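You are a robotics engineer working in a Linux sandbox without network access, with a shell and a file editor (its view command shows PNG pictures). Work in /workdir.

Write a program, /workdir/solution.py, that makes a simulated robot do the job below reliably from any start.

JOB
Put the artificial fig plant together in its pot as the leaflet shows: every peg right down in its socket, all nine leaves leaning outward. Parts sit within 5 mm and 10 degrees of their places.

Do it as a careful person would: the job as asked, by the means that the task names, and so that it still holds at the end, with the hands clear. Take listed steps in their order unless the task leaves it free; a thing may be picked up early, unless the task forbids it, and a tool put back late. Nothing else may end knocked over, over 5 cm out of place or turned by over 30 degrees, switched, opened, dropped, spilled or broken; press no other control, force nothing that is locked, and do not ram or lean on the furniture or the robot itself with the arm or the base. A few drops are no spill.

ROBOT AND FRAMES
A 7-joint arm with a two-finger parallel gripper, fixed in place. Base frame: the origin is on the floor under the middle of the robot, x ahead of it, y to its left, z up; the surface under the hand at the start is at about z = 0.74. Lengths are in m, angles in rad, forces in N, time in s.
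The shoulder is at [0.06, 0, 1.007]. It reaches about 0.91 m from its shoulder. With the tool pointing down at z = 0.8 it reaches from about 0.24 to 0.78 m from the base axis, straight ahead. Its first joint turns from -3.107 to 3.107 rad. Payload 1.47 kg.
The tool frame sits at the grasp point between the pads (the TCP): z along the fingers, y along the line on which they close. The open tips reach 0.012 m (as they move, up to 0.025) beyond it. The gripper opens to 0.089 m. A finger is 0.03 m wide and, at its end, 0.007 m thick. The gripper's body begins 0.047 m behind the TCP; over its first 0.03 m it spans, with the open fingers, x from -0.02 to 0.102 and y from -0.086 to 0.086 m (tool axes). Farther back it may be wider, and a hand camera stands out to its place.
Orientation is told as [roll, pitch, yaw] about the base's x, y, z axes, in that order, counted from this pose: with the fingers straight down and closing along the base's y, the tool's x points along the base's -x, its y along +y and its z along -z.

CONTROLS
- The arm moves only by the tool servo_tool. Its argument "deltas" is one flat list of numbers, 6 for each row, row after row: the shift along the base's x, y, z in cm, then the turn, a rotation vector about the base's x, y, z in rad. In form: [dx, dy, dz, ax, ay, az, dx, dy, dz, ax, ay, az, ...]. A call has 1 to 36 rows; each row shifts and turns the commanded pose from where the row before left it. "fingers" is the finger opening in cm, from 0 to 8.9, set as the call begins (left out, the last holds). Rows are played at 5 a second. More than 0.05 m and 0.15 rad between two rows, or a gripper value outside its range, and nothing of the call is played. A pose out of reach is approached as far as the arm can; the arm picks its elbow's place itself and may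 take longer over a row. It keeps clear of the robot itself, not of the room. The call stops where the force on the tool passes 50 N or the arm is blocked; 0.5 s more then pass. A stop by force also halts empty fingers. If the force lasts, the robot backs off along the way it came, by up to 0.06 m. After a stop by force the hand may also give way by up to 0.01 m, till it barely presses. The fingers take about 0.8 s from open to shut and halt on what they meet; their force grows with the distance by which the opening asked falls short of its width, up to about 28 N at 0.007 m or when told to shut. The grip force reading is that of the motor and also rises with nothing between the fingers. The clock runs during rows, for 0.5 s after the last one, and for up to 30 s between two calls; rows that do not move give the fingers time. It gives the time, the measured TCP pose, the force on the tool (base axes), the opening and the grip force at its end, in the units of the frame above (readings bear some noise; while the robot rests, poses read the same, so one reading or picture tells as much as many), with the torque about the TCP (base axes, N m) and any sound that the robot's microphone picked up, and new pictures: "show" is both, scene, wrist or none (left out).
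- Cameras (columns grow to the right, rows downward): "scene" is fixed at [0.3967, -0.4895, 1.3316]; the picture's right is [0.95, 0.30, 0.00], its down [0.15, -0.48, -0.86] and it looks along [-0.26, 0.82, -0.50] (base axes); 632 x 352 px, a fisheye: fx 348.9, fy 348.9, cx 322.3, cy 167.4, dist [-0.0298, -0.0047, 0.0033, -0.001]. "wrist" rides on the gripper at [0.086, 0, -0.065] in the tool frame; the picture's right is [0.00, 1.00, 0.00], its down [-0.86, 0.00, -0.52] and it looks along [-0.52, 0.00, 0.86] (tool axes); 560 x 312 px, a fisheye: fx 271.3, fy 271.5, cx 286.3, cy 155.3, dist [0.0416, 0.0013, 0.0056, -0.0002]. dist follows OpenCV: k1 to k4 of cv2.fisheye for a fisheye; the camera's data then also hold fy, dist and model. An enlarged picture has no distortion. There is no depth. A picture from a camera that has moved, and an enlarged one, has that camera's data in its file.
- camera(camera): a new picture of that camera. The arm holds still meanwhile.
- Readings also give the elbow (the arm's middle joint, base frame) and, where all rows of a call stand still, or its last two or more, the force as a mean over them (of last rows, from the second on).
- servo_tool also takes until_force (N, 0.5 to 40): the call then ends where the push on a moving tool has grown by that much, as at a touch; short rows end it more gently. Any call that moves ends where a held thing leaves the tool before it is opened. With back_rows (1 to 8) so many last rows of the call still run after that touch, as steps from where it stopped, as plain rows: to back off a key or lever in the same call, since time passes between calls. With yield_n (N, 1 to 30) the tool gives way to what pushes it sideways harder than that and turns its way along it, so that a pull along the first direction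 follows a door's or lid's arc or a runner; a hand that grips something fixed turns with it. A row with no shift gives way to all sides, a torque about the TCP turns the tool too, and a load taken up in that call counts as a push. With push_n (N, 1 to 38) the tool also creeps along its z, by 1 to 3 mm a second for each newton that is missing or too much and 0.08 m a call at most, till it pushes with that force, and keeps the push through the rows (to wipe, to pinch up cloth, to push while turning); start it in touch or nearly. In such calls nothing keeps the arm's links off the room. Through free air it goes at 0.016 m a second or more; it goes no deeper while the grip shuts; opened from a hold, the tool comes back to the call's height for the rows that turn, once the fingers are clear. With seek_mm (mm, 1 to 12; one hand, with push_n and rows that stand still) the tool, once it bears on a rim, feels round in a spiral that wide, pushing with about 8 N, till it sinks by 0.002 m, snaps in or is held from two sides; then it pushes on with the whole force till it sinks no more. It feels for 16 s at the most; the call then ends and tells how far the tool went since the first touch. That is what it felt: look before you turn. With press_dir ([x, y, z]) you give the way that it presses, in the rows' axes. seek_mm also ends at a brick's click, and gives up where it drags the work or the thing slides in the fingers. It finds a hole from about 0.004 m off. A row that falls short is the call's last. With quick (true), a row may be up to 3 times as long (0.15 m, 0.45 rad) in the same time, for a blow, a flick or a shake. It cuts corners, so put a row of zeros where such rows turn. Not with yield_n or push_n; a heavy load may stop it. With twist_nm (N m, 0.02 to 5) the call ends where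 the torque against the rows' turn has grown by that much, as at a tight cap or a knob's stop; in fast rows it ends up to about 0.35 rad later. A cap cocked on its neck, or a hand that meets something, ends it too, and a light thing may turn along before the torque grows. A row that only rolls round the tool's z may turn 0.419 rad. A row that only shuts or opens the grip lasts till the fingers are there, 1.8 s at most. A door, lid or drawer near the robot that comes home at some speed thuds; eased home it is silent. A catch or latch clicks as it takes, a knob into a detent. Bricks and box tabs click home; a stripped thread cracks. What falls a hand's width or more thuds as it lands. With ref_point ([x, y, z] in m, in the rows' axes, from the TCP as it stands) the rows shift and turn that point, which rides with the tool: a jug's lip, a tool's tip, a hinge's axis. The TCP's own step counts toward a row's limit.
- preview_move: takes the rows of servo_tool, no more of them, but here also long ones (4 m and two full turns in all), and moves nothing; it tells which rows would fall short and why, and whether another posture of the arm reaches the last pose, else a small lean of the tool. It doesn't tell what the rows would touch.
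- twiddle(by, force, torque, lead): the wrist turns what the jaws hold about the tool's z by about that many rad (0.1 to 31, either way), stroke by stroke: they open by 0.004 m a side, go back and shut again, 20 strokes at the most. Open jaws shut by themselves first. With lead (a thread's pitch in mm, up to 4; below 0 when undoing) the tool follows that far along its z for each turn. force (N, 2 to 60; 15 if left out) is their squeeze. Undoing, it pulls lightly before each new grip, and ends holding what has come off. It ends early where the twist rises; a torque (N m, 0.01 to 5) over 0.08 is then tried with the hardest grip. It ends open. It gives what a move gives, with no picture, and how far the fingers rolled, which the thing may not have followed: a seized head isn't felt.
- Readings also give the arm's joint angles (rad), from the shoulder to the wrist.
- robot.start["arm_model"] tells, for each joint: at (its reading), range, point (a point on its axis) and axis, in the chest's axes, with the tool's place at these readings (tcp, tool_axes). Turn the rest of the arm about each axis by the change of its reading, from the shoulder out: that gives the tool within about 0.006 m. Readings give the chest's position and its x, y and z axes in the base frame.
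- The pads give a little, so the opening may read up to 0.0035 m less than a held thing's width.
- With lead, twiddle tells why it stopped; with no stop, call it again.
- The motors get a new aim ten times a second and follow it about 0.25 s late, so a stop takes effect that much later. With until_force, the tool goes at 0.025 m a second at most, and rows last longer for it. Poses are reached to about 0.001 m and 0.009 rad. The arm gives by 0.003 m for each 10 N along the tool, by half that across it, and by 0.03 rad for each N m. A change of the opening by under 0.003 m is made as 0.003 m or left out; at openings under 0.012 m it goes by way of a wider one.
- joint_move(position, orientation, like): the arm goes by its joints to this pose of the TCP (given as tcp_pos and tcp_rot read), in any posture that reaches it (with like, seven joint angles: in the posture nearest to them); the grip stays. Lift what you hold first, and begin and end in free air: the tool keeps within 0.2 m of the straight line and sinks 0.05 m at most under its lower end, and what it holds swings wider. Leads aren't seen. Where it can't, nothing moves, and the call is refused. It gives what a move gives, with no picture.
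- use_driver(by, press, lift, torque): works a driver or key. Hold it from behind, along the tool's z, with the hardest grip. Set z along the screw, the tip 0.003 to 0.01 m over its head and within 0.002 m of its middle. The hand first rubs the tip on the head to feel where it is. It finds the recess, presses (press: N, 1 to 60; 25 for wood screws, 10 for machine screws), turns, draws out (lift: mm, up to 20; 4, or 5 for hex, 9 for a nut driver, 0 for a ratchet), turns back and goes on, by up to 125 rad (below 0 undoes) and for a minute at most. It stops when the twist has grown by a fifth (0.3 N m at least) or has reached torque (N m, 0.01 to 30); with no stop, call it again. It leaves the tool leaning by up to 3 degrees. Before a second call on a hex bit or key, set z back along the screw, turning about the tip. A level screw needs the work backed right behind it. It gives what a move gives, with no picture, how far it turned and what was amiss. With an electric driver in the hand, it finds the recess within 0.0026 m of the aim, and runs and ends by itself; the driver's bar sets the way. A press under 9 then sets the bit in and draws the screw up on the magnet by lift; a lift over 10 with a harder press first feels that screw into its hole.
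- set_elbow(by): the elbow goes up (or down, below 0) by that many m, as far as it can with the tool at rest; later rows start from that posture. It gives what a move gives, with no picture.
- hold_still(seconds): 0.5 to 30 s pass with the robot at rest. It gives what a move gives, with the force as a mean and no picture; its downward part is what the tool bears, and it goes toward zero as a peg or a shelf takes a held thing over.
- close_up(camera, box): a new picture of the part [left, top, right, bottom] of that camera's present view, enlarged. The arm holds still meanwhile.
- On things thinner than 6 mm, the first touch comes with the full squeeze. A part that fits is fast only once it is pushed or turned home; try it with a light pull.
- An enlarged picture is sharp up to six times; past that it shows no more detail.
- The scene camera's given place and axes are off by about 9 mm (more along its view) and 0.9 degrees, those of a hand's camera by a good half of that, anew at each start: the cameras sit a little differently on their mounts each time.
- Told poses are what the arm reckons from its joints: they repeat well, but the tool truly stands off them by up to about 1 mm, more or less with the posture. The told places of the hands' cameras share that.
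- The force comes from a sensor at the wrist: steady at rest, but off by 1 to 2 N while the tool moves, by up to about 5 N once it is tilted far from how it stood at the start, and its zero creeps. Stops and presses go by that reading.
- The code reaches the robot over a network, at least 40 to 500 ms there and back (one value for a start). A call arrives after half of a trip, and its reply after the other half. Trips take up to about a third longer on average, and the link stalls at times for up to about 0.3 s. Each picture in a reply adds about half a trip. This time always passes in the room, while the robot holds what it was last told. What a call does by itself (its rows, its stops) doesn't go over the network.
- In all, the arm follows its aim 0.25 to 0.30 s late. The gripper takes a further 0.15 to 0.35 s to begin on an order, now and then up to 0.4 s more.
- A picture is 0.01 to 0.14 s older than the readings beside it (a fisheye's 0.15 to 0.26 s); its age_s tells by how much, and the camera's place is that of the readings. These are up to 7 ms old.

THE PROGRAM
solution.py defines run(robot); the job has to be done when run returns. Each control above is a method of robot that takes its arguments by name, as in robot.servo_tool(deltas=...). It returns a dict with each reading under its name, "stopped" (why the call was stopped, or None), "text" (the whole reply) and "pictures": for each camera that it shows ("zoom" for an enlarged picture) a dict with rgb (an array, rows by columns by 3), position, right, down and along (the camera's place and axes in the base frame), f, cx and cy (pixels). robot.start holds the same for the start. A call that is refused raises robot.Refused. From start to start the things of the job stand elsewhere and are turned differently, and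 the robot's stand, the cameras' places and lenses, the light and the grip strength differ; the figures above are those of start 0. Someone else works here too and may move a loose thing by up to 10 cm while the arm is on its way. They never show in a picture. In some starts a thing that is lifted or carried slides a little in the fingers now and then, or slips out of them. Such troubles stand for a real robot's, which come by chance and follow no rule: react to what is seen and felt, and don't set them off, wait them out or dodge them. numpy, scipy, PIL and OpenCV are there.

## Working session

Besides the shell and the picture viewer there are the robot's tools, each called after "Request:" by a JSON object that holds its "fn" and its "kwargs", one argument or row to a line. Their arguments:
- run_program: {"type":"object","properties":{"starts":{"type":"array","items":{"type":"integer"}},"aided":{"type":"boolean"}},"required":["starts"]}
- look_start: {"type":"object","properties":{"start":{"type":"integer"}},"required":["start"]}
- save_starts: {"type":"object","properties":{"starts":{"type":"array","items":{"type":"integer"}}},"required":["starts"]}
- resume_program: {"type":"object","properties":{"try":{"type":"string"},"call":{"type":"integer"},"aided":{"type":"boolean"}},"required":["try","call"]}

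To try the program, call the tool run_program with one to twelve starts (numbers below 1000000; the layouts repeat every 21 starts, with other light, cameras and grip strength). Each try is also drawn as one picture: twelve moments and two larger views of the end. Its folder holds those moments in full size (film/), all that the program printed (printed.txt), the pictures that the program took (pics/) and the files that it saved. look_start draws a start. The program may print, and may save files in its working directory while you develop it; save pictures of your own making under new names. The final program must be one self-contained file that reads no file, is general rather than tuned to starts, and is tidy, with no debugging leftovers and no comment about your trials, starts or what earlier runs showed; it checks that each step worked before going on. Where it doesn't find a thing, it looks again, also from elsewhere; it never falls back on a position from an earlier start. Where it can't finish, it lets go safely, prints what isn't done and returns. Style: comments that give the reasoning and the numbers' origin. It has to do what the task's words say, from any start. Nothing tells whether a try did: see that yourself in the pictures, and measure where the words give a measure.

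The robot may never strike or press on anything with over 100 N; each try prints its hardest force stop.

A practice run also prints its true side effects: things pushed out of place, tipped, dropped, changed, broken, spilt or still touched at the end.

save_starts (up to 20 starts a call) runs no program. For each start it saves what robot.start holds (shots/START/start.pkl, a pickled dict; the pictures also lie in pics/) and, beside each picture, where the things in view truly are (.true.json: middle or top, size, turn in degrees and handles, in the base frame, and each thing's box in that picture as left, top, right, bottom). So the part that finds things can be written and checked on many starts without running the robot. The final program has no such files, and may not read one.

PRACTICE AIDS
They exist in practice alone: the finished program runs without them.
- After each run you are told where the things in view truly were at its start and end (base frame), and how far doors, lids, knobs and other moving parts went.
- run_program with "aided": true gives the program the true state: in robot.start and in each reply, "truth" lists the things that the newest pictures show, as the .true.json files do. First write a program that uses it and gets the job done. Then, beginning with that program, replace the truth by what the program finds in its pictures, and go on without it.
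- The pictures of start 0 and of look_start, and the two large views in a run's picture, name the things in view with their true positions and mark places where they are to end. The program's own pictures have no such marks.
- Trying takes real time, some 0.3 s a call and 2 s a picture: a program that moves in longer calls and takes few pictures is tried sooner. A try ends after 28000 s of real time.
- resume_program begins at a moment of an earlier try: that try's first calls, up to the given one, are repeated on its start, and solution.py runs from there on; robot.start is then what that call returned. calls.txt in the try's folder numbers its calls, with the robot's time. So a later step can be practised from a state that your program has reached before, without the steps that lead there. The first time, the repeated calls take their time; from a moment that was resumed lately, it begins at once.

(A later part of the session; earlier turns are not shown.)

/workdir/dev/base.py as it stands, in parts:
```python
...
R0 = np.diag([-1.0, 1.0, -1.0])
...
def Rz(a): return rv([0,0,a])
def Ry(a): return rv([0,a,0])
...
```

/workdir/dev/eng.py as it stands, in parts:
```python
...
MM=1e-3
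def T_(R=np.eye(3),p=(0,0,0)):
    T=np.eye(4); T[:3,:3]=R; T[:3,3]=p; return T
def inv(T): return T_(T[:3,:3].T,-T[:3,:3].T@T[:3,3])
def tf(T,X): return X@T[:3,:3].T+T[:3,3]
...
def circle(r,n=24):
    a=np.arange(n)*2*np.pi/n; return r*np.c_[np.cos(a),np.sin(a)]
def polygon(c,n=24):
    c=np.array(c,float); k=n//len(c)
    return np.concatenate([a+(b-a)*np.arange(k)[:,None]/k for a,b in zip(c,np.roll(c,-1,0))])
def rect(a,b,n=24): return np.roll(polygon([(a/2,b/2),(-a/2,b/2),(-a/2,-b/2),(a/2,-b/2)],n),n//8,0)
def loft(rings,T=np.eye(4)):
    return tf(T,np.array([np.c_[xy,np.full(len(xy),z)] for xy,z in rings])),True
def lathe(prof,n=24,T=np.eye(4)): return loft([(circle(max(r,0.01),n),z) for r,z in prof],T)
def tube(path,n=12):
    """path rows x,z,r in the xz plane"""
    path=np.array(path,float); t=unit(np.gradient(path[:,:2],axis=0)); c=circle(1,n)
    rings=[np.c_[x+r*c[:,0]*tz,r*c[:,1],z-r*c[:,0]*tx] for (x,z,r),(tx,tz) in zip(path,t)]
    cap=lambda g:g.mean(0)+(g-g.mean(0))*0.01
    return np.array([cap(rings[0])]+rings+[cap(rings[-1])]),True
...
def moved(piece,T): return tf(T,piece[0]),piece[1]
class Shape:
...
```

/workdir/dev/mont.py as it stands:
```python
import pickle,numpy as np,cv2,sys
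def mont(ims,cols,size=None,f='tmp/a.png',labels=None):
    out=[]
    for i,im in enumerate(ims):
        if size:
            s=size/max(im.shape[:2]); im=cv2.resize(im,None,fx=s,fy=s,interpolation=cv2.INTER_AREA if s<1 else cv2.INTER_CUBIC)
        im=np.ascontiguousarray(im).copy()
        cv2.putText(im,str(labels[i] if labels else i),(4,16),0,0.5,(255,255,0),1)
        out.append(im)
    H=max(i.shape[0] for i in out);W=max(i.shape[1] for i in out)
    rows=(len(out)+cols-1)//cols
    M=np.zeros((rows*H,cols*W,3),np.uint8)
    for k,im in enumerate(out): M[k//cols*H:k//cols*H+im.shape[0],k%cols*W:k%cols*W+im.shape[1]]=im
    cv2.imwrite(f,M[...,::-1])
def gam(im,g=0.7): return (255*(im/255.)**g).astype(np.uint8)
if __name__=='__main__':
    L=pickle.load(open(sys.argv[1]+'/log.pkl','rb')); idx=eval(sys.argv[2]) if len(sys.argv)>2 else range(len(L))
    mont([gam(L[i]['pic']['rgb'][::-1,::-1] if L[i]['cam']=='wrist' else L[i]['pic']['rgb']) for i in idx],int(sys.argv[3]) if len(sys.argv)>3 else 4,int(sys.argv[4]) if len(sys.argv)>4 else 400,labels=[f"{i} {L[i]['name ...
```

View /workdir/tmp/a.png

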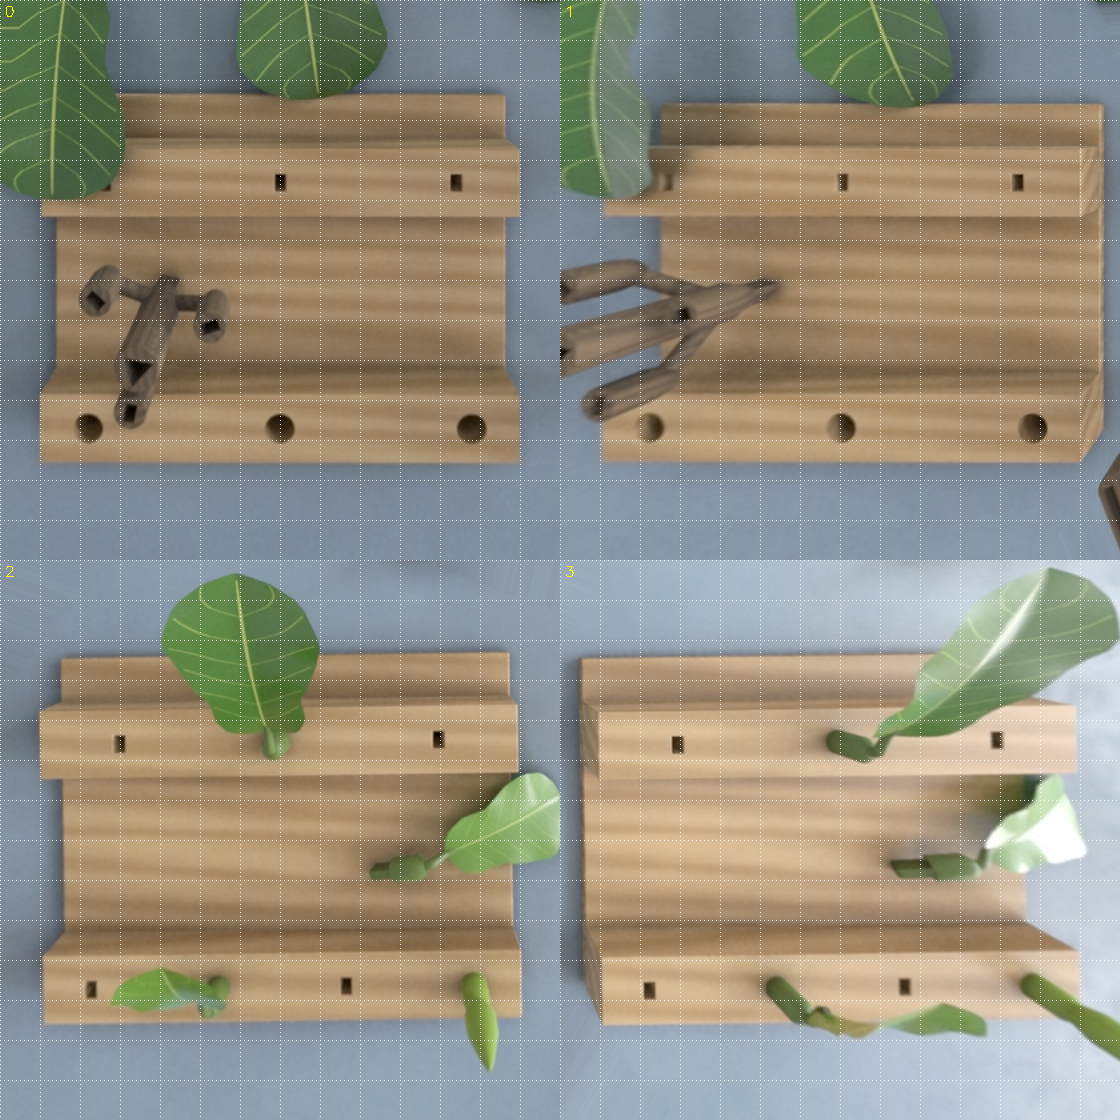

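```bash
cd /workdir; cat > dev/parts.py <<'E'
from eng import *
D=np.radians
def tri(R,n=24): return polygon(circle(R,3),n)
def cuttri(a,R):
    h=(2*a-R)/np.sqrt(3)
    return np.concatenate([np.array([[R,-h],[R,h]])@Rz(k*2*np.pi/3)[:2,:2].T for k in range(3)])
TRUNK=[(64.5,10.07,10.38,8.68,4.76,7.04,35,12.3,28,60),(56,9.35,9.65,7.38,4.18,6.13,30,5.4,19.5,0),(47.45,8.6,8.94,4.1,3.56,5.25,25,5.2,10.9,60)]
def trunk(k):
    H,r0,r1,hr,pa,pR,R,a0,a1,turn=TRUNK[k]; hole=circle(hr) if k==2 else tri(hr); b=.6
    body=loft([(circle(0.01),0),(circle(r0-b),0),(circle(r0),b),(circle(r1),H-b),(circle(r1-b),H),(hole,H),(hole,H-20),(hole*0.001,H-20)])
    pg=cuttri(pa,pR); out=[body,loft([(pg*0.001,-19.4),(pg*.84,-19.4),(pg,-18.2),(pg,0.0)])]; z=H-16; c=7.42; h=rect(8.2,5.2)
    cup=loft([(circle(0.01),z-21.1),(circle(6.2),z-21.1),(circle(c),z-15.6),(circle(c),z-b),(circle(c-b),z),(h,z),(h,z-15),(h*0.001,z-15)],T_(p=(R,0,0)))
    arm=tube([(6,a0,3.77),(R-2,a1,3.77)])
    for j in range(3):
        T=T_(Rz(D(turn+120*j))); out+=[moved(cup,T),moved(arm,T)]
    return Shape(out)
SS=np.array([0,0.03,0.08,0.14,0.21,0.28,0.35,0.43,0.51,0.59,0.67,0.75,0.82,0.89,0.94,0.98,1.0])
WW=np.array([.041,.287,.492,.581,.649,.64,.636,.722,.838,.924,.981,.979,.882,.755,.536,.31,.057])
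UP=np.array([.003,.061,.122,.129,.104,.098,.132,.175,.153,.132,.191,.236,.177,.106,.078,.049,.01])
LEAF=[(43.3,12.9,118,76.3),(55.2,25.1,93.9,60.8),(65.3,35.45,69.9,45.3)]
def leaf(k):
    e0,e1,L,W=LEAF[k]
    peg=loft([(rect(8,5,8)*0.001,-14.9),(rect(6,3.76,8),-14.9),(rect(8,5,8),-13.58),(rect(8,5,8),0)])
    col=lathe([(0,0),(6.15,0),(6.15,13.95),(2.92,18.06),(0,18.06)])
    e=D(e0+(e1-e0)*SS); t=np.c_[np.cos(e),np.sin(e)]; n=np.c_[-t[:,1],t[:,0]]
    mid=np.array([9.78,25.88])+np.r_[[[0,0]],np.cumsum((t[1:]+t[:-1])/2*np.diff(SS)[:,None],0)]*L
    stalk=tube([(.26,17.6,2.54),(1.09,20.63,2.45),(3.05,22.2,2.35),(9.81,25.91,1.91),(*(mid[0]+t[0]*0.07*L-n[0]*1.18),1.45)])
    G=[]
    for sg in(-1,0,1):
        xz=mid+n*(abs(sg)*UP*W/2)[:,None]; G.append(np.c_[xz[:,0],sg*WW*W/2,xz[:,1]])
    return Shape([peg,col,stalk,(np.stack(G,1),False)])
def pot():
    h=tri(9.79)
    return Shape([loft([(circle(0.01,48),0),(circle(42.7,48),0),(circle(52.07,48),86.5),(circle(51.07,48),87.5),(circle(48.46,48),87.5),(circle(48,48),86.5),(circle(47,48),71.4),(circle(1,48),71.4)]),
        loft([(circle(11.93),71.4),(circle(11.93),87.4),(circle(10.83),88.5),(h,88.5),(h,71.5),(h*0.001,71.5)])])
def gravel(): return Shape([lathe([(12.67,0),(45.3,0),(45.3,6),(17.05,6),(17.05,15.64),(12.67,15.64),(12.67,0)],48)])
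def bud(): return Shape([lathe([(0,-17),(3.2,-17),(3.9,-16),(3.9,0),(6.5,0),(6.5,12.4),(5,15.4),(5.63,18),(6.96,22),(7.35,26),(7.11,31),(5.93,37),(4.05,44),(1.98,50),(0.3,54.6)])])
def cloud(sh,gap,tags=None):
    tri=sh.tri if tags is None else sh.tri[np.isin(sh.ttag,tags)]
    out=[]
    for a,b,c in tri:
        n=int(np.ceil(max(np.linalg.norm(b-a),np.linalg.norm(c-a),np.linalg.norm(c-b))/gap))+1
        i,j=np.mgrid[0:n+1,0:n+1]; m=i+j<=n; out.append(a+np.outer(i[m],b-a)/n+np.outer(j[m],c-a)/n)
    P=np.concatenate(out); return P[np.unique(np.round(P/gap).astype(int),axis=0,return_index=True)[1]]
def tipz(w): return (12.3+np.sqrt(55**2-(w*500-8.94)**2)-42.04)*MM
def hand_sdf(X,w):
    X=X/MM; h=w*500; t=tipz(w)/MM; x,y,z=X[...,0],np.abs(X[...,1]),X[...,2]
    def bx(x0,x1,y0,y1,z0,z1,r=0,x=x,z=z):
        a=np.maximum(x0+r-x,x-x1+r); c=np.maximum(z0+r-z,z-z1+r); b=np.maximum(y0-y,y-y1)
        d=np.hypot(np.maximum(a,0),np.maximum(c,0))+np.minimum(np.maximum(a,c),0)-r
        return np.hypot(np.maximum(d,0),np.maximum(b,0))+np.minimum(np.maximum(d,b),0)
    cx,cz=(x-92)*.856+(z+79)*.517,-(x-92)*.517+(z+79)*.856
    return np.stack([bx(-14.7,14.7,h,h+2,t-39,t-1.3,2.8),bx(-16,16,h+2,h+7,t-45,t,4),bx(-8,8,h+7,h+13,t-45,t-9),bx(-15,15,h+2,h+17,-50,t-39),bx(-7,7,0,h+52,-80,t-55+10*0),
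        bx(-20,25,-1,51,-100,-46),bx(-39,39,-1,52,-260,-100),bx(-58,0,-1,18,-117,-79),bx(-13,13,-1,13,-13,13,x=cx,z=cz),bx(-70,0,-1,6,-12,0,x=cx,z=cz)])*MM
E
cat > tmp/s1.py <<'E'
import sys; sys.path.insert(0,'dev')
from parts import *
TR=[cloud(trunk(k),7e-4) for k in range(3)]; LF=[cloud(leaf(k),7e-4,[2,3]) for k in range(3)]; LC=[cloud(leaf(k),4e-3) for k in range(3)]
z0=np.cumsum([0]+[t[0] for t in TRUNK])*MM
def seat(k,j): return T_(Rz(D(TRUNK[k][9]+120*j)))@T_(p=(TRUNK[k][6]*MM,0,z0[k+1]-0.016))
def grasp(psi,beta,u,zb,w):
    """finger: camera-side is trunk side; u: collar axis from outer pad edge at the bottom of the overlap; zb: height of overlap's bottom"""
    R=Rz(psi)@Ry(-beta)@R0
    # point of the pad's end edge where the collar's axis crosses it
    return T_(R,np.array([0,0,zb])-R@np.array([u,0,tipz(w)-0.0013]))
if __name__=='__main__':
  w=0.0105
  for k in range(3):
    C=inv(seat(k,0)); tr=tf(C,TR[k]+[0,0,z0[k]]); tr=tr[tr[:,2]>-0.02]
    oth=np.concatenate([tf(C@seat(kk,j),LC[kk]) for kk in range(k+1) for j in range(3) if (kk,j)!=(k,0)])
    print('tier',k)
    for zb in (3,6,9):
      for psi in (0,15,30,60,90):
        row=[]
        for beta in (-10,0,5,10,15,20,30,45):
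            best=(-9,)
            for u in np.arange(-14,2,1.):
                G=inv(grasp(D(psi),D(beta),u*MM,zb*MM,w))
                a=hand_sdf(tf(G,tr),w)[:3].min(); b=hand_sdf(tf(G,LF[k][LF[k][:,2]<0.06]),w)[:4].min()
                if min(a,b)>best[0]: best=(min(a,b),u,G)
            row.append('%5.1f u%3d o%3d'%(best[0]*1e3,best[1],hand_sdf(tf(best[2],np.r_[oth,LC[k][LC[k][:,2]>0.05]]),w).min()*1e3))
        print(zb,'%2d'%psi,' |'.join(row))
E
time python3 tmp/s1.py
```

```text
tier 0
3  0   0.8 u-11 o 21 |  1.8 u -9 o 26 |  1.7 u -8 o 26 |  1.5 u -6 o 24 |  1.3 u -5 o 20 |  1.1 u -4 o 16 |  0.4 u -1 o 10 | -2.0 u  1 o -1
3 15  -2.3 u-11 o 17 | -0.6 u -8 o 22 |  0.1 u -6 o 19 |  0.3 u -4 o 17 |  0.4 u -3 o 15 |  0.8 u -1 o 14 | -0.9 u  1 o  7 | -2.5 u -3 o -6
3 30  -2.3 u-12 o 10 | -2.0 u -8 o 18 | -1.4 u -7 o 17 | -1.1 u -5 o  6 | -0.9 u -3 o -1 | -1.0 u -1 o -6 | -1.6 u  1 o -2 | -2.5 u  0 o -4
3 60  -2.8 u-14 o -2 | -1.1 u-14 o  5 |  0.1 u-14 o  6 |  1.1 u-14 o -4 |  1.3 u-14 o -6 |  1.1 u-13 o -2 |  0.4 u-11 o -2 | -0.6 u -7 o -7
3 90  -3.0 u-14 o -1 | -2.9 u-14 o -4 | -2.9 u-14 o -6 | -3.0 u -3 o -5 | -3.2 u  1 o -5 | -4.0 u-14 o -1 | -1.4 u-14 o -1 | -0.5 u-14 o -6
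6  0   1.1 u-11 o 21 |  2.4 u -8 o 27 |  2.7 u -7 o 27 |  2.7 u -6 o 25 |  2.7 u -4 o 23 |  2.7 u -3 o 19 |  2.6 u  0 o 12 | -1.1 u  1 o  0
6 15  -2.0 u-10 o 16 | -0.6 u -8 o 22 | -0.2 u -6 o 22 |  0.4 u -5 o 19 |  0.6 u -3 o 17 |  0.8 u -2 o 16 |  0.6 u  1 o 10 | -2.5 u -5 o -5
6 30  -2.5 u-11 o 12 | -2.0 u -8 o 18 | -1.4 u -7 o 19 | -1.4 u -6 o  8 | -0.9 u -4 o  0 | -1.0 u -2 o -6 | -1.0 u  1 o -2 | -2.5 u -2 o -4
6 60  -2.7 u-14 o -1 | -1.1 u-14 o  6 | -0.2 u-14 o  9 |  0.8 u-14 o -2 |  1.7 u-14 o -6 |  1.7 u-14 o -3 |  1.7 u-12 o -2 |  0.8 u -6 o -6
6 90  -3.0 u-14 o  0 | -2.9 u-14 o -2 | -2.9 u-14 o -4 | -2.9 u-14 o -5 | -2.9 u-14 o -6 | -2.5 u-14 o -1 | -2.9 u-14 o  0 |  0.8 u-14 o -5
9  0   1.1 u-11 o 22 |  2.4 u -8 o 27 |  2.7 u -7 o 28 |  2.7 u -6 o 27 |  2.7 u -5 o 23 |  2.7 u -4 o 20 |  2.7 u -1 o 13 |  0.0 u  1 o  2
9 15  -1.8 u-10 o 17 | -0.6 u -8 o 22 | -0.2 u -7 o 24 |  0.2 u -5 o 21 |  0.8 u -4 o 18 |  0.8 u -3 o 16 |  0.5 u  0 o 11 | -2.4 u  1 o -1
9 30  -2.3 u-11 o 15 | -2.0 u -8 o 18 | -1.5 u -7 o 20 | -1.1 u -6 o 11 | -1.0 u -5 o  0 | -1.0 u -3 o -6 | -0.8 u -1 o -2 | -2.5 u -4 o -4
9 60  -2.4 u-14 o  0 | -1.1 u-14 o  6 | -0.4 u-14 o 11 |  0.5 u-14 o  0 |  1.6 u-14 o -6 |  1.7 u-14 o -5 |  1.7 u-12 o -2 |  1.7 u-14 o -8
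9 90  -3.0 u-14 o  2 | -2.9 u-14 o  0 | -2.9 u-14 o -1 | -2.9 u-14 o -3 | -2.9 u-14 o -6 | -2.9 u-14 o -2 | -1.6 u-14 o  2 |  2.7 u-14 o -4
tier 1
3  0  -0.9 u-10 o 12 |  0.3 u -7 o 17 |  0.9 u -5 o 18 |  1.2 u -3 o 15 |  1.1 u -1 o 12 |  1.1 u  0 o  9 | -0.4 u  1 o  2 | -2.4 u-14 o-13
3 15  -2.5 u-10 o  7 | -2.3 u -6 o 11 | -2.2 u -4 o 13 | -1.9 u -3 o 10 | -1.4 u -1 o  9 | -1.2 u  1 o  8 | -2.5 u  1 o -1 | -2.5 u  1 o-12
3 30  -2.5 u-14 o  6 | -2.4 u -6 o  8 | -2.4 u -4 o  3 | -2.4 u -4 o -5 | -2.4 u -2 o -6 | -2.3 u  0 o -3 | -2.5 u -2 o -2 | -2.8 u  1 o-14
3 60  -3.0 u-13 o -6 | -1.9 u-14 o  3 | -1.9 u-14 o -3 | -1.9 u-14 o -5 | -1.9 u-14 o  0 | -1.9 u-14 o  1 | -1.9 u-14 o -1 | -1.8 u-14 o-23
3 90  -3.0 u-12 o -6 | -3.0 u -6 o -4 | -3.0 u  0 o -4 | -3.6 u  1 o -6 | -4.5 u-14 o -3 | -4.7 u-14 o -3 |  0.4 u-14 o -8 | -0.5 u-14 o -8
6  0  -0.9 u-10 o 12 |  0.3 u -7 o 17 |  0.8 u -5 o 19 |  1.1 u -4 o 17 |  1.4 u -2 o 14 |  1.5 u -1 o 11 |  0.5 u  1 o  4 | -2.1 u  1 o -6
6 15  -2.5 u-10 o  7 | -2.3 u -6 o 11 | -2.1 u -5 o 14 | -1.7 u -3 o 12 | -1.6 u -2 o 10 | -1.2 u  0 o  9 | -2.5 u  0 o  0 | -2.5 u -1 o-10
6 30  -2.5 u -8 o  3 | -2.4 u -6 o  8 | -2.4 u -5 o  4 | -2.4 u -4 o -4 | -2.4 u -3 o -6 | -2.3 u -1 o -2 | -2.4 u  1 o -2 | -2.5 u  1 o-13
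6 60  -3.0 u -4 o -6 | -1.7 u-14 o  4 | -1.9 u-14 o -1 | -1.9 u-14 o -5 | -1.9 u-14 o -1 | -1.9 u-14 o  2 | -1.9 u -2 o -2 | -1.9 u-14 o-21
6 90  -3.0 u-11 o -6 | -3.0 u -6 o -4 | -2.9 u-14 o -6 | -2.9 u-14 o -6 | -3.1 u-14 o -3 | -3.4 u -8 o -3 | -0.9 u-14 o -8 |  0.9 u-14 o -8
9  0  -0.8 u -9 o 12 |  0.3 u -7 o 17 |  0.5 u -5 o 19 |  1.1 u -4 o 19 |  1.6 u -3 o 16 |  1.5 u -2 o 12 |  1.3 u  1 o  6 | -1.2 u  1 o -6
9 15  -2.5 u -9 o  7 | -2.3 u -6 o 11 | -2.0 u -5 o 13 | -1.9 u -4 o 14 | -1.6 u -2 o 12 | -1.2 u -1 o 11 | -1.3 u  1 o  2 | -2.5 u -4 o-10
9 30  -2.5 u-14 o  8 | -2.4 u -6 o  8 | -2.4 u -6 o  6 | -2.4 u -5 o -3 | -2.4 u -4 o -6 | -2.3 u -2 o -3 | -2.4 u  0 o -1 | -2.5 u -1 o-13
9 60  -3.0 u -4 o -5 | -1.3 u-14 o  4 | -0.8 u-14 o  0 | -1.6 u-14 o -5 | -1.9 u-14 o -3 | -1.9 u-14 o  3 | -1.9 u-12 o  2 | -1.9 u-14 o-19
9 90  -3.0 u-11 o -4 | -3.0 u -6 o -4 | -2.9 u-14 o -6 | -2.9 u-14 o -6 | -2.9 u-14 o -4 | -2.4 u-14 o  0 | -1.4 u-14 o -7 |  2.7 u-14 o -8
tier 2
3  0  -1.4 u-10 o  6 | -1.0 u -6 o 11 | -1.0 u -5 o  9 | -0.6 u -2 o  7 | -0.3 u  0 o  4 | -0.6 u  1 o  1 | -1.4 u  1 o -4 | -1.7 u-14 o-14
3 15  -2.5 u-14 o  6 | -2.5 u -2 o  2 | -2.5 u -2 o  6 | -2.5 u  0 o  3 | -2.5 u  1 o  0 | -2.5 u  1 o -1 | -2.5 u -6 o -8 | -2.5 u  0 o-18
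3 30  -2.7 u-14 o  1 | -2.5 u -7 o  2 | -2.5 u -6 o  3 | -2.5 u  1 o  2 | -2.5 u -3 o  4 | -2.5 u -2 o  2 | -2.5 u  1 o -3 | -2.9 u -6 o-21
3 60  -3.1 u-14 o -6 | -3.0 u-10 o -1 | -3.0 u -9 o  0 | -3.0 u -8 o  1 | -3.0 u -6 o  2 | -3.0 u -5 o  4 | -2.9 u-14 o-10 | -2.8 u-12 o-17
3 90  -3.4 u-14 o -6 | -3.9 u -1 o -5 | -4.4 u  1 o -6 | -5.1 u-13 o -4 | -4.7 u-14 o -4 | -2.5 u-14 o -6 |  0.4 u-14 o-16 | -0.6 u-14 o -7
6  0  -1.5 u-10 o  7 | -1.0 u -6 o 11 | -0.9 u -4 o 11 | -0.4 u -2 o  8 | -0.4 u -1 o  6 | -0.1 u  1 o  3 | -1.0 u  1 o -2 | -1.7 u-14 o-14
6 15  -2.5 u-14 o  6 | -2.5 u -3 o  3 | -2.5 u -2 o  6 | -2.5 u  0 o  3 | -2.5 u  1 o  1 | -2.5 u  1 o  0 | -2.5 u  1 o -5 | -2.5 u -2 o-17
6 30  -2.4 u-14 o  1 | -2.4 u-14 o  6 | -2.4 u -6 o  5 | -2.5 u  0 o  2 | -2.5 u  1 o  5 | -2.5 u  1 o  5 | -2.5 u -1 o -3 | -2.9 u -9 o-22
6 60  -3.0 u-13 o -6 | -2.3 u-14 o  1 | -3.0 u -9 o  1 | -3.0 u -8 o  2 | -3.0 u -7 o  3 | -3.0 u -1 o  2 | -2.9 u-14 o -8 | -2.8 u-14 o-17
6 90  -3.0 u-14 o -6 | -3.1 u -1 o -5 | -3.6 u  1 o -6 | -4.1 u-14 o -4 | -4.1 u-14 o -2 | -2.5 u-14 o -5 |  1.4 u-14 o-15 |  0.9 u-14 o -7
9  0  -1.4 u -9 o  6 | -1.0 u -6 o 10 | -0.7 u -4 o 12 | -0.6 u -3 o 10 | -0.4 u -1 o  7 | -0.2 u  0 o  4 | -0.7 u  1 o -1 | -1.7 u-14 o-13
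9 15  -2.5 u-14 o  7 | -2.5 u-14 o  5 | -2.5 u-14 o  4 | -2.5 u -1 o  4 | -2.5 u  0 o  3 | -2.5 u  1 o  2 | -2.5 u  1 o -5 | -2.5 u  1 o-14
9 30  -2.4 u-14 o  2 | -2.4 u-14 o  8 | -2.4 u -7 o  5 | -2.4 u -8 o  8 | -2.4 u -5 o  7 | -2.4 u  1 o  7 | -2.4 u  1 o  0 | -2.5 u  1 o-18
9 60  -3.0 u-13 o -5 | -1.4 u-14 o  2 | -1.0 u-14 o  2 | -2.1 u -9 o  2 | -2.4 u -5 o  2 | -2.5 u -2 o  2 | -2.8 u  1 o  3 | -2.9 u-14 o-19
9 90  -3.0 u-14 o -6 | -3.0 u-14 o -6 | -3.0 u-14 o -6 | -3.1 u-14 o -4 | -3.1 u-14 o -1 | -2.5 u-14 o -3 | -0.1 u-14 o-14 |  2.7 u-14 o -8
real	0m30.619s
user	0m30.618s
sys	0m0.112s
```

```bash
cd /workdir; df -h . | tail -1; python3 -c "
import pickle,numpy as np
for r in ('008_start0','005_start0'):
    L=pickle.load(open(f'runs/{r}/log.pkl','rb'))
    for l in L[:36:3]: print(l['name'],l['st']['tcp_pos'],l['st']['tcp_rot'],l['st']['joint angles'],l['st']['elbow'])
print(L[0]['st'].keys()); print(L[0]['st']['text']); print({k:v for k,v in L[0]['pic'].items() if k!='rgb'})
s=pickle.load(open('shots/0/start.pkl','rb')); print(s['arm_model'])
for i in range(20):
    s=pickle.load(open(f'shots/{i}/start.pkl','rb')); w=s['pictures']['wrist']; print(i,s['tcp_pos'],s['tcp_rot'],s['joint angles'],s['chest position'],np.round(np.array(w['position'])-s['tcp_pos'],4),w['along'],w['f'],w['cx'],w['cy'])
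"; ls runs/008_start0 runs/008_start0/pics | head -20; head -5 runs/008_start0/calls.txt
```

```text
/dev/vda        252G  1.8G   80G   3% /
pot [0.4714, -0.1099, 0.8769] [-0.002, -0.04, 2.967] [-0.213, 0.007, -0.047, 2.302, -0.002, 0.873, -0.086] [0.113, -0.0139, 1.2998]
pot [0.5264, -0.0007, 1.0225] [0.003, 0.131, -1.745] [-0.019, -0.058, -0.042, 1.953, 0.134, 1.229, -1.501] [0.096, -0.003, 1.3029]
long trunk [0.35, 0.0112, 0.864] [0.005, -0.169, 2.616] [-0.026, -0.342, 0.012, 2.679, 0.101, 0.956, 0.447] [0.0108, 0.002, 1.301]
long trunk [0.3539, 0.1513, 0.9545] [0.0, -0.335, -1.573] [0.616, -0.3, 0.035, 2.375, -0.267, 1.283, -0.819] [0.0291, -0.0199, 1.3018]
bud [0.3483, -0.5478, 0.8735] [-0.002, -0.257, 1.571] [-1.11, 0.829, -0.033, 1.068, 0.133, 1.477, 0.408] [0.1699, -0.2261, 1.1661]
small [0.3601, -0.4073, 0.9126] [0.0, 0.087, 2.785] [-1.002, 0.127, 0.049, 2.068, 0.056, 0.874, -0.632] [0.1102, -0.074, 1.2911]
small stem [0.3718, -0.4915, 0.8478] [0.0, -0.481, 1.571] [-1.079, 0.916, -0.035, 1.007, 0.237, 1.655, 0.433] [0.1831, -0.2341, 1.144]
small [0.3182, -0.4308, 0.8876] [-0.002, -0.415, 0.351] [-1.091, 0.197, -0.098, 2.073, 0.552, 0.934, 1.258] [0.1062, -0.099, 1.2839]
medium plastic stem [0.5038, -0.4398, 0.9339] [-0.004, 0.096, 2.791] [-0.806, 0.487, 0.014, 1.501, 0.045, 1.068, -0.464] [0.188, -0.1322, 1.2409]
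medium plastic [0.4399, -0.466, 0.9015] [0.0, -0.417, 0.351] [-0.988, 0.443, -0.033, 1.698, 0.517, 0.977, 1.485] [0.1541, -0.1449, 1.2489]
holder [0.4765, 0.064, 0.9751] [-0.002, -0.348, 1.927] [0.077, -0.077, -0.091, 2.112, 0.335, 1.253, 1.073] [0.09, -0.0021, 1.3031]
w8.9 [0.4512, 0.3531, 0.9754] [-0.003, -0.34, -1.747] [0.78, 0.438, 0.051, 1.414, -0.199, 1.585, -0.538] [0.1801, 0.1229, 1.2501]
long trunk [0.3149, 0.0098, 0.9127] [0.0, 0.538, -3.142] [0.93, -2.012, -0.894, 3.163, -1.316, 1.656, 0.834] [-0.0741, -0.2478, 0.9111]
long trunk [0.3668, -0.0136, 0.8775] [-0.002, -0.158, 2.1] [-0.14, -0.356, 0.017, 2.656, 0.162, 0.942, 0.815] [0.0081, 0.008, 1.2999]
long trunk [0.4156, 0.0658, 0.8253] [0.003, -0.564, -2.395] [0.307, 0.262, 0.014, 2.15, -0.241, 1.26, -0.29] [0.1801, 0.039, 1.2759]
long trunk [0.3784, 0.0901, 0.8259] [-0.002, -0.567, -1.866] [0.529, 0.099, -0.016, 2.382, -0.419, 1.129, -0.489] [0.1309, 0.04, 1.2931]
gravel [0.3231, -0.1556, 0.8431] [0.0, -0.154, 2.094] [-0.569, -0.246, -0.005, 2.667, 0.091, 0.86, 0.408] [0.0429, 0.011, 1.3039]
pot [0.4649, -0.1167, 0.9195] [-0.002, 0.543, -3.142] [-0.178, -0.353, -0.103, 2.747, 0.466, 0.248, -0.709] [0.007, 0.0041, 1.3]
pot [0.5197, -0.1382, 0.9152] [0.005, -0.159, 2.102] [-0.335, 0.178, -0.002, 1.955, 0.108, 1.134, 0.653] [0.158, -0.034, 1.2858]
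dict_keys(['stopped', 'text', 'time', 'tcp_pos', 'tcp_rot', 'wrist_force', 'moment', 'width', 'grip_force', 'joint angles', 'elbow', 'out of reach, approached as far as the arm can', "joints allow a turn about the tool's z of", 'chest position', 'chest axes'])
time: 5.4
tcp_pos: [0.3149, 0.0098, 0.9127]
tcp_rot: [0.0, 0.538, -3.142]
wrist_force: [0.5, -0.5, 0.0]
moment: [0.03, 0.07, 0.07]
width: 0.0888
grip_force: 0.1
joint angles: [0.93, -2.012, -0.894, 3.163, -1.316, 1.656, 0.834]
elbow: [-0.0741, -0.2478, 0.9111]
out of reach, approached as far as the arm can: row 3 (row 3: joint 2, 4 at its end (1 is at the shoulder); short by 0.031 m and 0.0 rad)
joints allow a turn about the tool's z of: [2.094, -3.84]
chest position: [0.0002, -0.0002, 1.0071]
chest axes: [[1.0, 0.0001, 0.0], [-0.0001, 1.0, 0.0], [0.0, 0.0, 1.0]]
{'position': array([0.3549, 0.0099, 1.0124]), 'right': array([-3.e-04, -1.e+00,  9.e-04]), 'down': array([-1.0e+00,  3.0e-04,  7.1e-03]), 'along': array([-7.1e-03, -9.0e-04, -1.0e+00]), 'f': 1262.5, 'cx': 278.7, 'cy': 273.7, 'age_s': 0.207}
{'at': [1.31196, -0.8505, -0.78854, 2.20575, -0.56287, 1.6064, -2.4384], 'range': [[-3.05433, 3.05433], [-2.02458, 2.05949], [-3.05433, 3.05433], [-0.05236, 3.15905], [-3.05433, 3.05433], [-1.65806, 3.10669], [-3.05433, 3.05433]], 'point': [[0.06, 0.0, 0.0], [0.06, 0.0, 0.0], [0.0036, -0.2129, 0.1933], [0.0459, -0.1988, 0.2211], [0.3319, -0.0103, 0.2987], [0.3319, -0.0103, 0.2987], [0.3898, 0.0388, 0.2016]], 'axis': [[0.0, 0.0, 1.0], [-0.9667, 0.2559, 0.0], [-0.1923, -0.7266, 0.6596], [-0.5616, 0.6327, 0.5332], [0.762, 0.6467, 0.0352], [-0.6471, 0.7624, -0.0001], [-0.0002, -0.0003, -1.0]], 'slides': [False, False, False, False, False, False, False], 'tcp': [0.3898, 0.0388, 0.0518], 'tool_axes': [[-1.0, -0.0006, 0.0002],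 [-0.0006, 1.0, -0.0003], [-0.0002, -0.0003, -1.0]]}
0 [0.3896, 0.0386, 1.0588] [0.0, 0.0, 0.0] [1.312, -0.85, -0.789, 2.206, -0.562, 1.606, -2.438] [0.0001, -0.0002, 1.0071] [-0.0872  0.      0.065 ] [ 0.5164 -0.0009 -0.8563] 271.3 286.3 155.3
1 [0.3858, 0.1603, 1.1183] [-0.002, 0.0, 0.0] [1.267, -0.478, -0.595, 1.967, -0.262, 1.581, -2.419] [-0.0, -0.0, 1.0069] [-0.0859  0.0012  0.0649] [ 0.5169 -0.003  -0.8561] 271.3 286.3 155.3
2 [0.377, -0.2686, 1.0976] [0.0, 0.0, 0.0] [-0.639, -0.209, -0.056, 1.888, -0.012, 1.463, 2.45] [-0.0001, 0.0001, 1.007] [-0.0875  0.0002  0.0651] [ 5.156e-01 -3.000e-04 -8.569e-01] 271.3 286.3 155.3
3 [0.3356, 0.4108, 1.045] [0.0, 0.0, 0.002] [0.958, 0.052, 0.021, 1.756, -0.002, 1.335, -2.162] [-0.0001, 0.0, 1.0069] [-0.0872 -0.0006  0.0651] [ 0.5182  0.0009 -0.8552] 271.3 286.3 155.3
4 [0.4388, -0.3043, 1.0261] [0.0, -0.002, 0.0] [-0.621, 0.024, -0.056, 1.843, 0.002, 1.274, 2.464] [0.0002, -0.0, 1.007] [-0.0854 -0.0005  0.065 ] [ 5.177e-01  3.000e-04 -8.555e-01] 271.3 286.3 155.3
5 [0.3943, 0.3595, 1.0581] [-0.002, 0.002, 0.0] [0.798, 0.04, 0.024, 1.733, -0.002, 1.37, -2.32] [-0.0, -0.0002, 1.0072] [-0.0851 -0.0003  0.065 ] [ 0.5163 -0.0019 -0.8565] 271.3 286.3 155.3
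6 [0.4707, -0.0446, 1.0114] [0.0, 0.0, 0.0] [1.365, -0.742, -1.131, 2.093, -0.663, 1.452, -2.688] [0.0002, -0.0, 1.0072] [-0.0868 -0.0007  0.065 ] [ 5.161e-01 -8.000e-04 -8.566e-01] 271.3 286.3 155.3
7 [0.4526, -0.2835, 1.0374] [0.0, -0.002, 0.002] [-0.585, 0.016, -0.04, 1.82, 0.002, 1.306, 2.513] [-0.0001, -0.0, 1.0072] [-0.087   0.0006  0.065 ] [ 5.183e-01  6.000e-04 -8.552e-01] 271.3 286.3 155.3
8 [0.3789, 0.0081, 1.0618] [0.002, 0.0, 0.0] [1.328, -0.981, -0.789, 2.215, -0.635, 1.705, -2.423] [0.0, 0.0002, 1.007] [-0.0869  0.0004  0.065 ] [ 0.5158  0.     -0.8566] 271.3 286.3 155.3
9 [0.3906, 0.3636, 1.072] [0.0, 0.0, 0.0] [0.812, 0.044, 0.023, 1.689, -0.002, 1.408, -2.307] [-0.0001, -0.0, 1.0071] [-0.0853  0.0002  0.0648] [ 0.517   0.0017 -0.856 ] 271.3 286.3 155.3
10 [0.3992, -0.1106, 1.0712] [0.0, 0.0, 0.0] [-1.724, -0.909, 0.885, 2.089, 0.663, 1.7, 2.162] [-0.0001, -0.0002, 1.007] [-0.0852 -0.0002  0.0651] [ 5.180e-01  2.000e-04 -8.554e-01] 271.3 286.3 155.3
11 [0.4559, 0.0775, 1.0186] [0.0, 0.004, 0.0] [0.937, -0.321, -0.656, 2.145, -0.202, 1.264, -2.772] [-0.0002, -0.0001, 1.0069] [-0.0852 -0.0003  0.0651] [ 5.148e-01 -4.000e-04 -8.573e-01] 271.3 286.3 155.3
12 [0.4117, 0.1146, 1.0703] [0.0, 0.0, 0.0] [1.421, -0.616, -0.815, 2.087, -0.435, 1.513, -2.407] [0.0001, -0.0001, 1.0071] [-0.0853 -0.0007  0.0649] [ 5.163e-01 -5.000e-04 -8.563e-01] 271.3 286.3 155.3
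13 [0.2658, 0.3931, 1.0211] [0.002, 0.0, 0.001] [1.065, -0.115, 0.023, 2.012, 0.003, 1.244, -2.056] [-0.0001, -0.0001, 1.0071] [-0.0861 -0.0004  0.0648] [ 0.5181  0.0012 -0.8553] 271.3 286.3 155.3
14 [0.3923, 0.2158, 1.0578] [0.0, -0.004, 0.002] [0.977, -0.304, -0.342, 2.072, -0.105, 1.354, -2.471] [-0.0001, -0.0, 1.007] [-0.0873  0.0006  0.0646] [ 0.5199  0.0011 -0.8542] 271.3 286.3 155.3
15 [0.3908, -0.0264, 1.0694] [-0.001, 0.0, 0.002] [1.197, -0.901, -0.801, 2.168, -0.6, 1.672, -2.587] [0.0001, -0.0001, 1.0069] [-0.0873 -0.0004  0.0641] [ 0.5159  0.0016 -0.8566] 271.3 286.3 155.3
16 [0.3741, -0.0584, 1.0751] [0.0, 0.0, 0.0] [-1.803, -1.229, 0.782, 2.136, 0.803, 1.965, 2.039] [0.0002, 0.0, 1.007] [-0.087   0.0005  0.0648] [ 0.5167  0.0019 -0.8561] 271.3 286.3 155.3
17 [0.3738, -0.3081, 1.0277] [0.0, 0.0, 0.0] [-0.784, -0.131, 0.005, 2.009, 0.002, 1.264, 2.365] [-0.0, 0.0001, 1.007] [-0.0862  0.0007  0.0651] [ 5.195e-01  8.000e-04 -8.544e-01] 271.3 286.3 155.3
18 [0.4288, 0.05, 1.1109] [0.0, 0.0, -0.002] [1.447, -0.698, -0.869, 1.943, -0.517, 1.681, -2.491] [0.0001, -0.0, 1.007] [-0.0866 -0.0003  0.0649] [ 0.5162 -0.0027 -0.8565] 271.3 286.3 155.3
19 [0.4201, 0.1877, 1.0681] [-0.002, -0.002, -0.002] [1.197, -0.312, -0.609, 2.005, -0.18, 1.396, -2.498] [0.0001, 0.0, 1.0071] [-0.0856  0.0002  0.0649] [ 0.518  -0.0012 -0.8554] 271.3 286.3 155.3
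runs/008_start0:
calls.txt
film
film.png
log.pkl
pics
printed.txt
solution.py

runs/008_start0/pics:
000_scene.json
000_scene.png
000_wrist.json
000_wrist.png
003_zoom.json
003_zoom.png
008_zoom.json
008_zoom.png
012_zoom.json
012_zoom.png
1 3.5 s joint_move
2 5.0 s servo_tool
3 5.1 s close_up
4 6.3 s servo_tool
5 8.1 s joint_move
```

```bash
cd /workdir; python3 -c "
import sys,pickle; sys.path.insert(0,'dev')
from mont import *
mont([gam(pickle.load(open(f'shots/{i}/start.pkl','rb'))['pictures']['wrist']['rgb'][::-1,::-1],0.85) for i in range(20)],4,440)"
```

```text
(no output)
```

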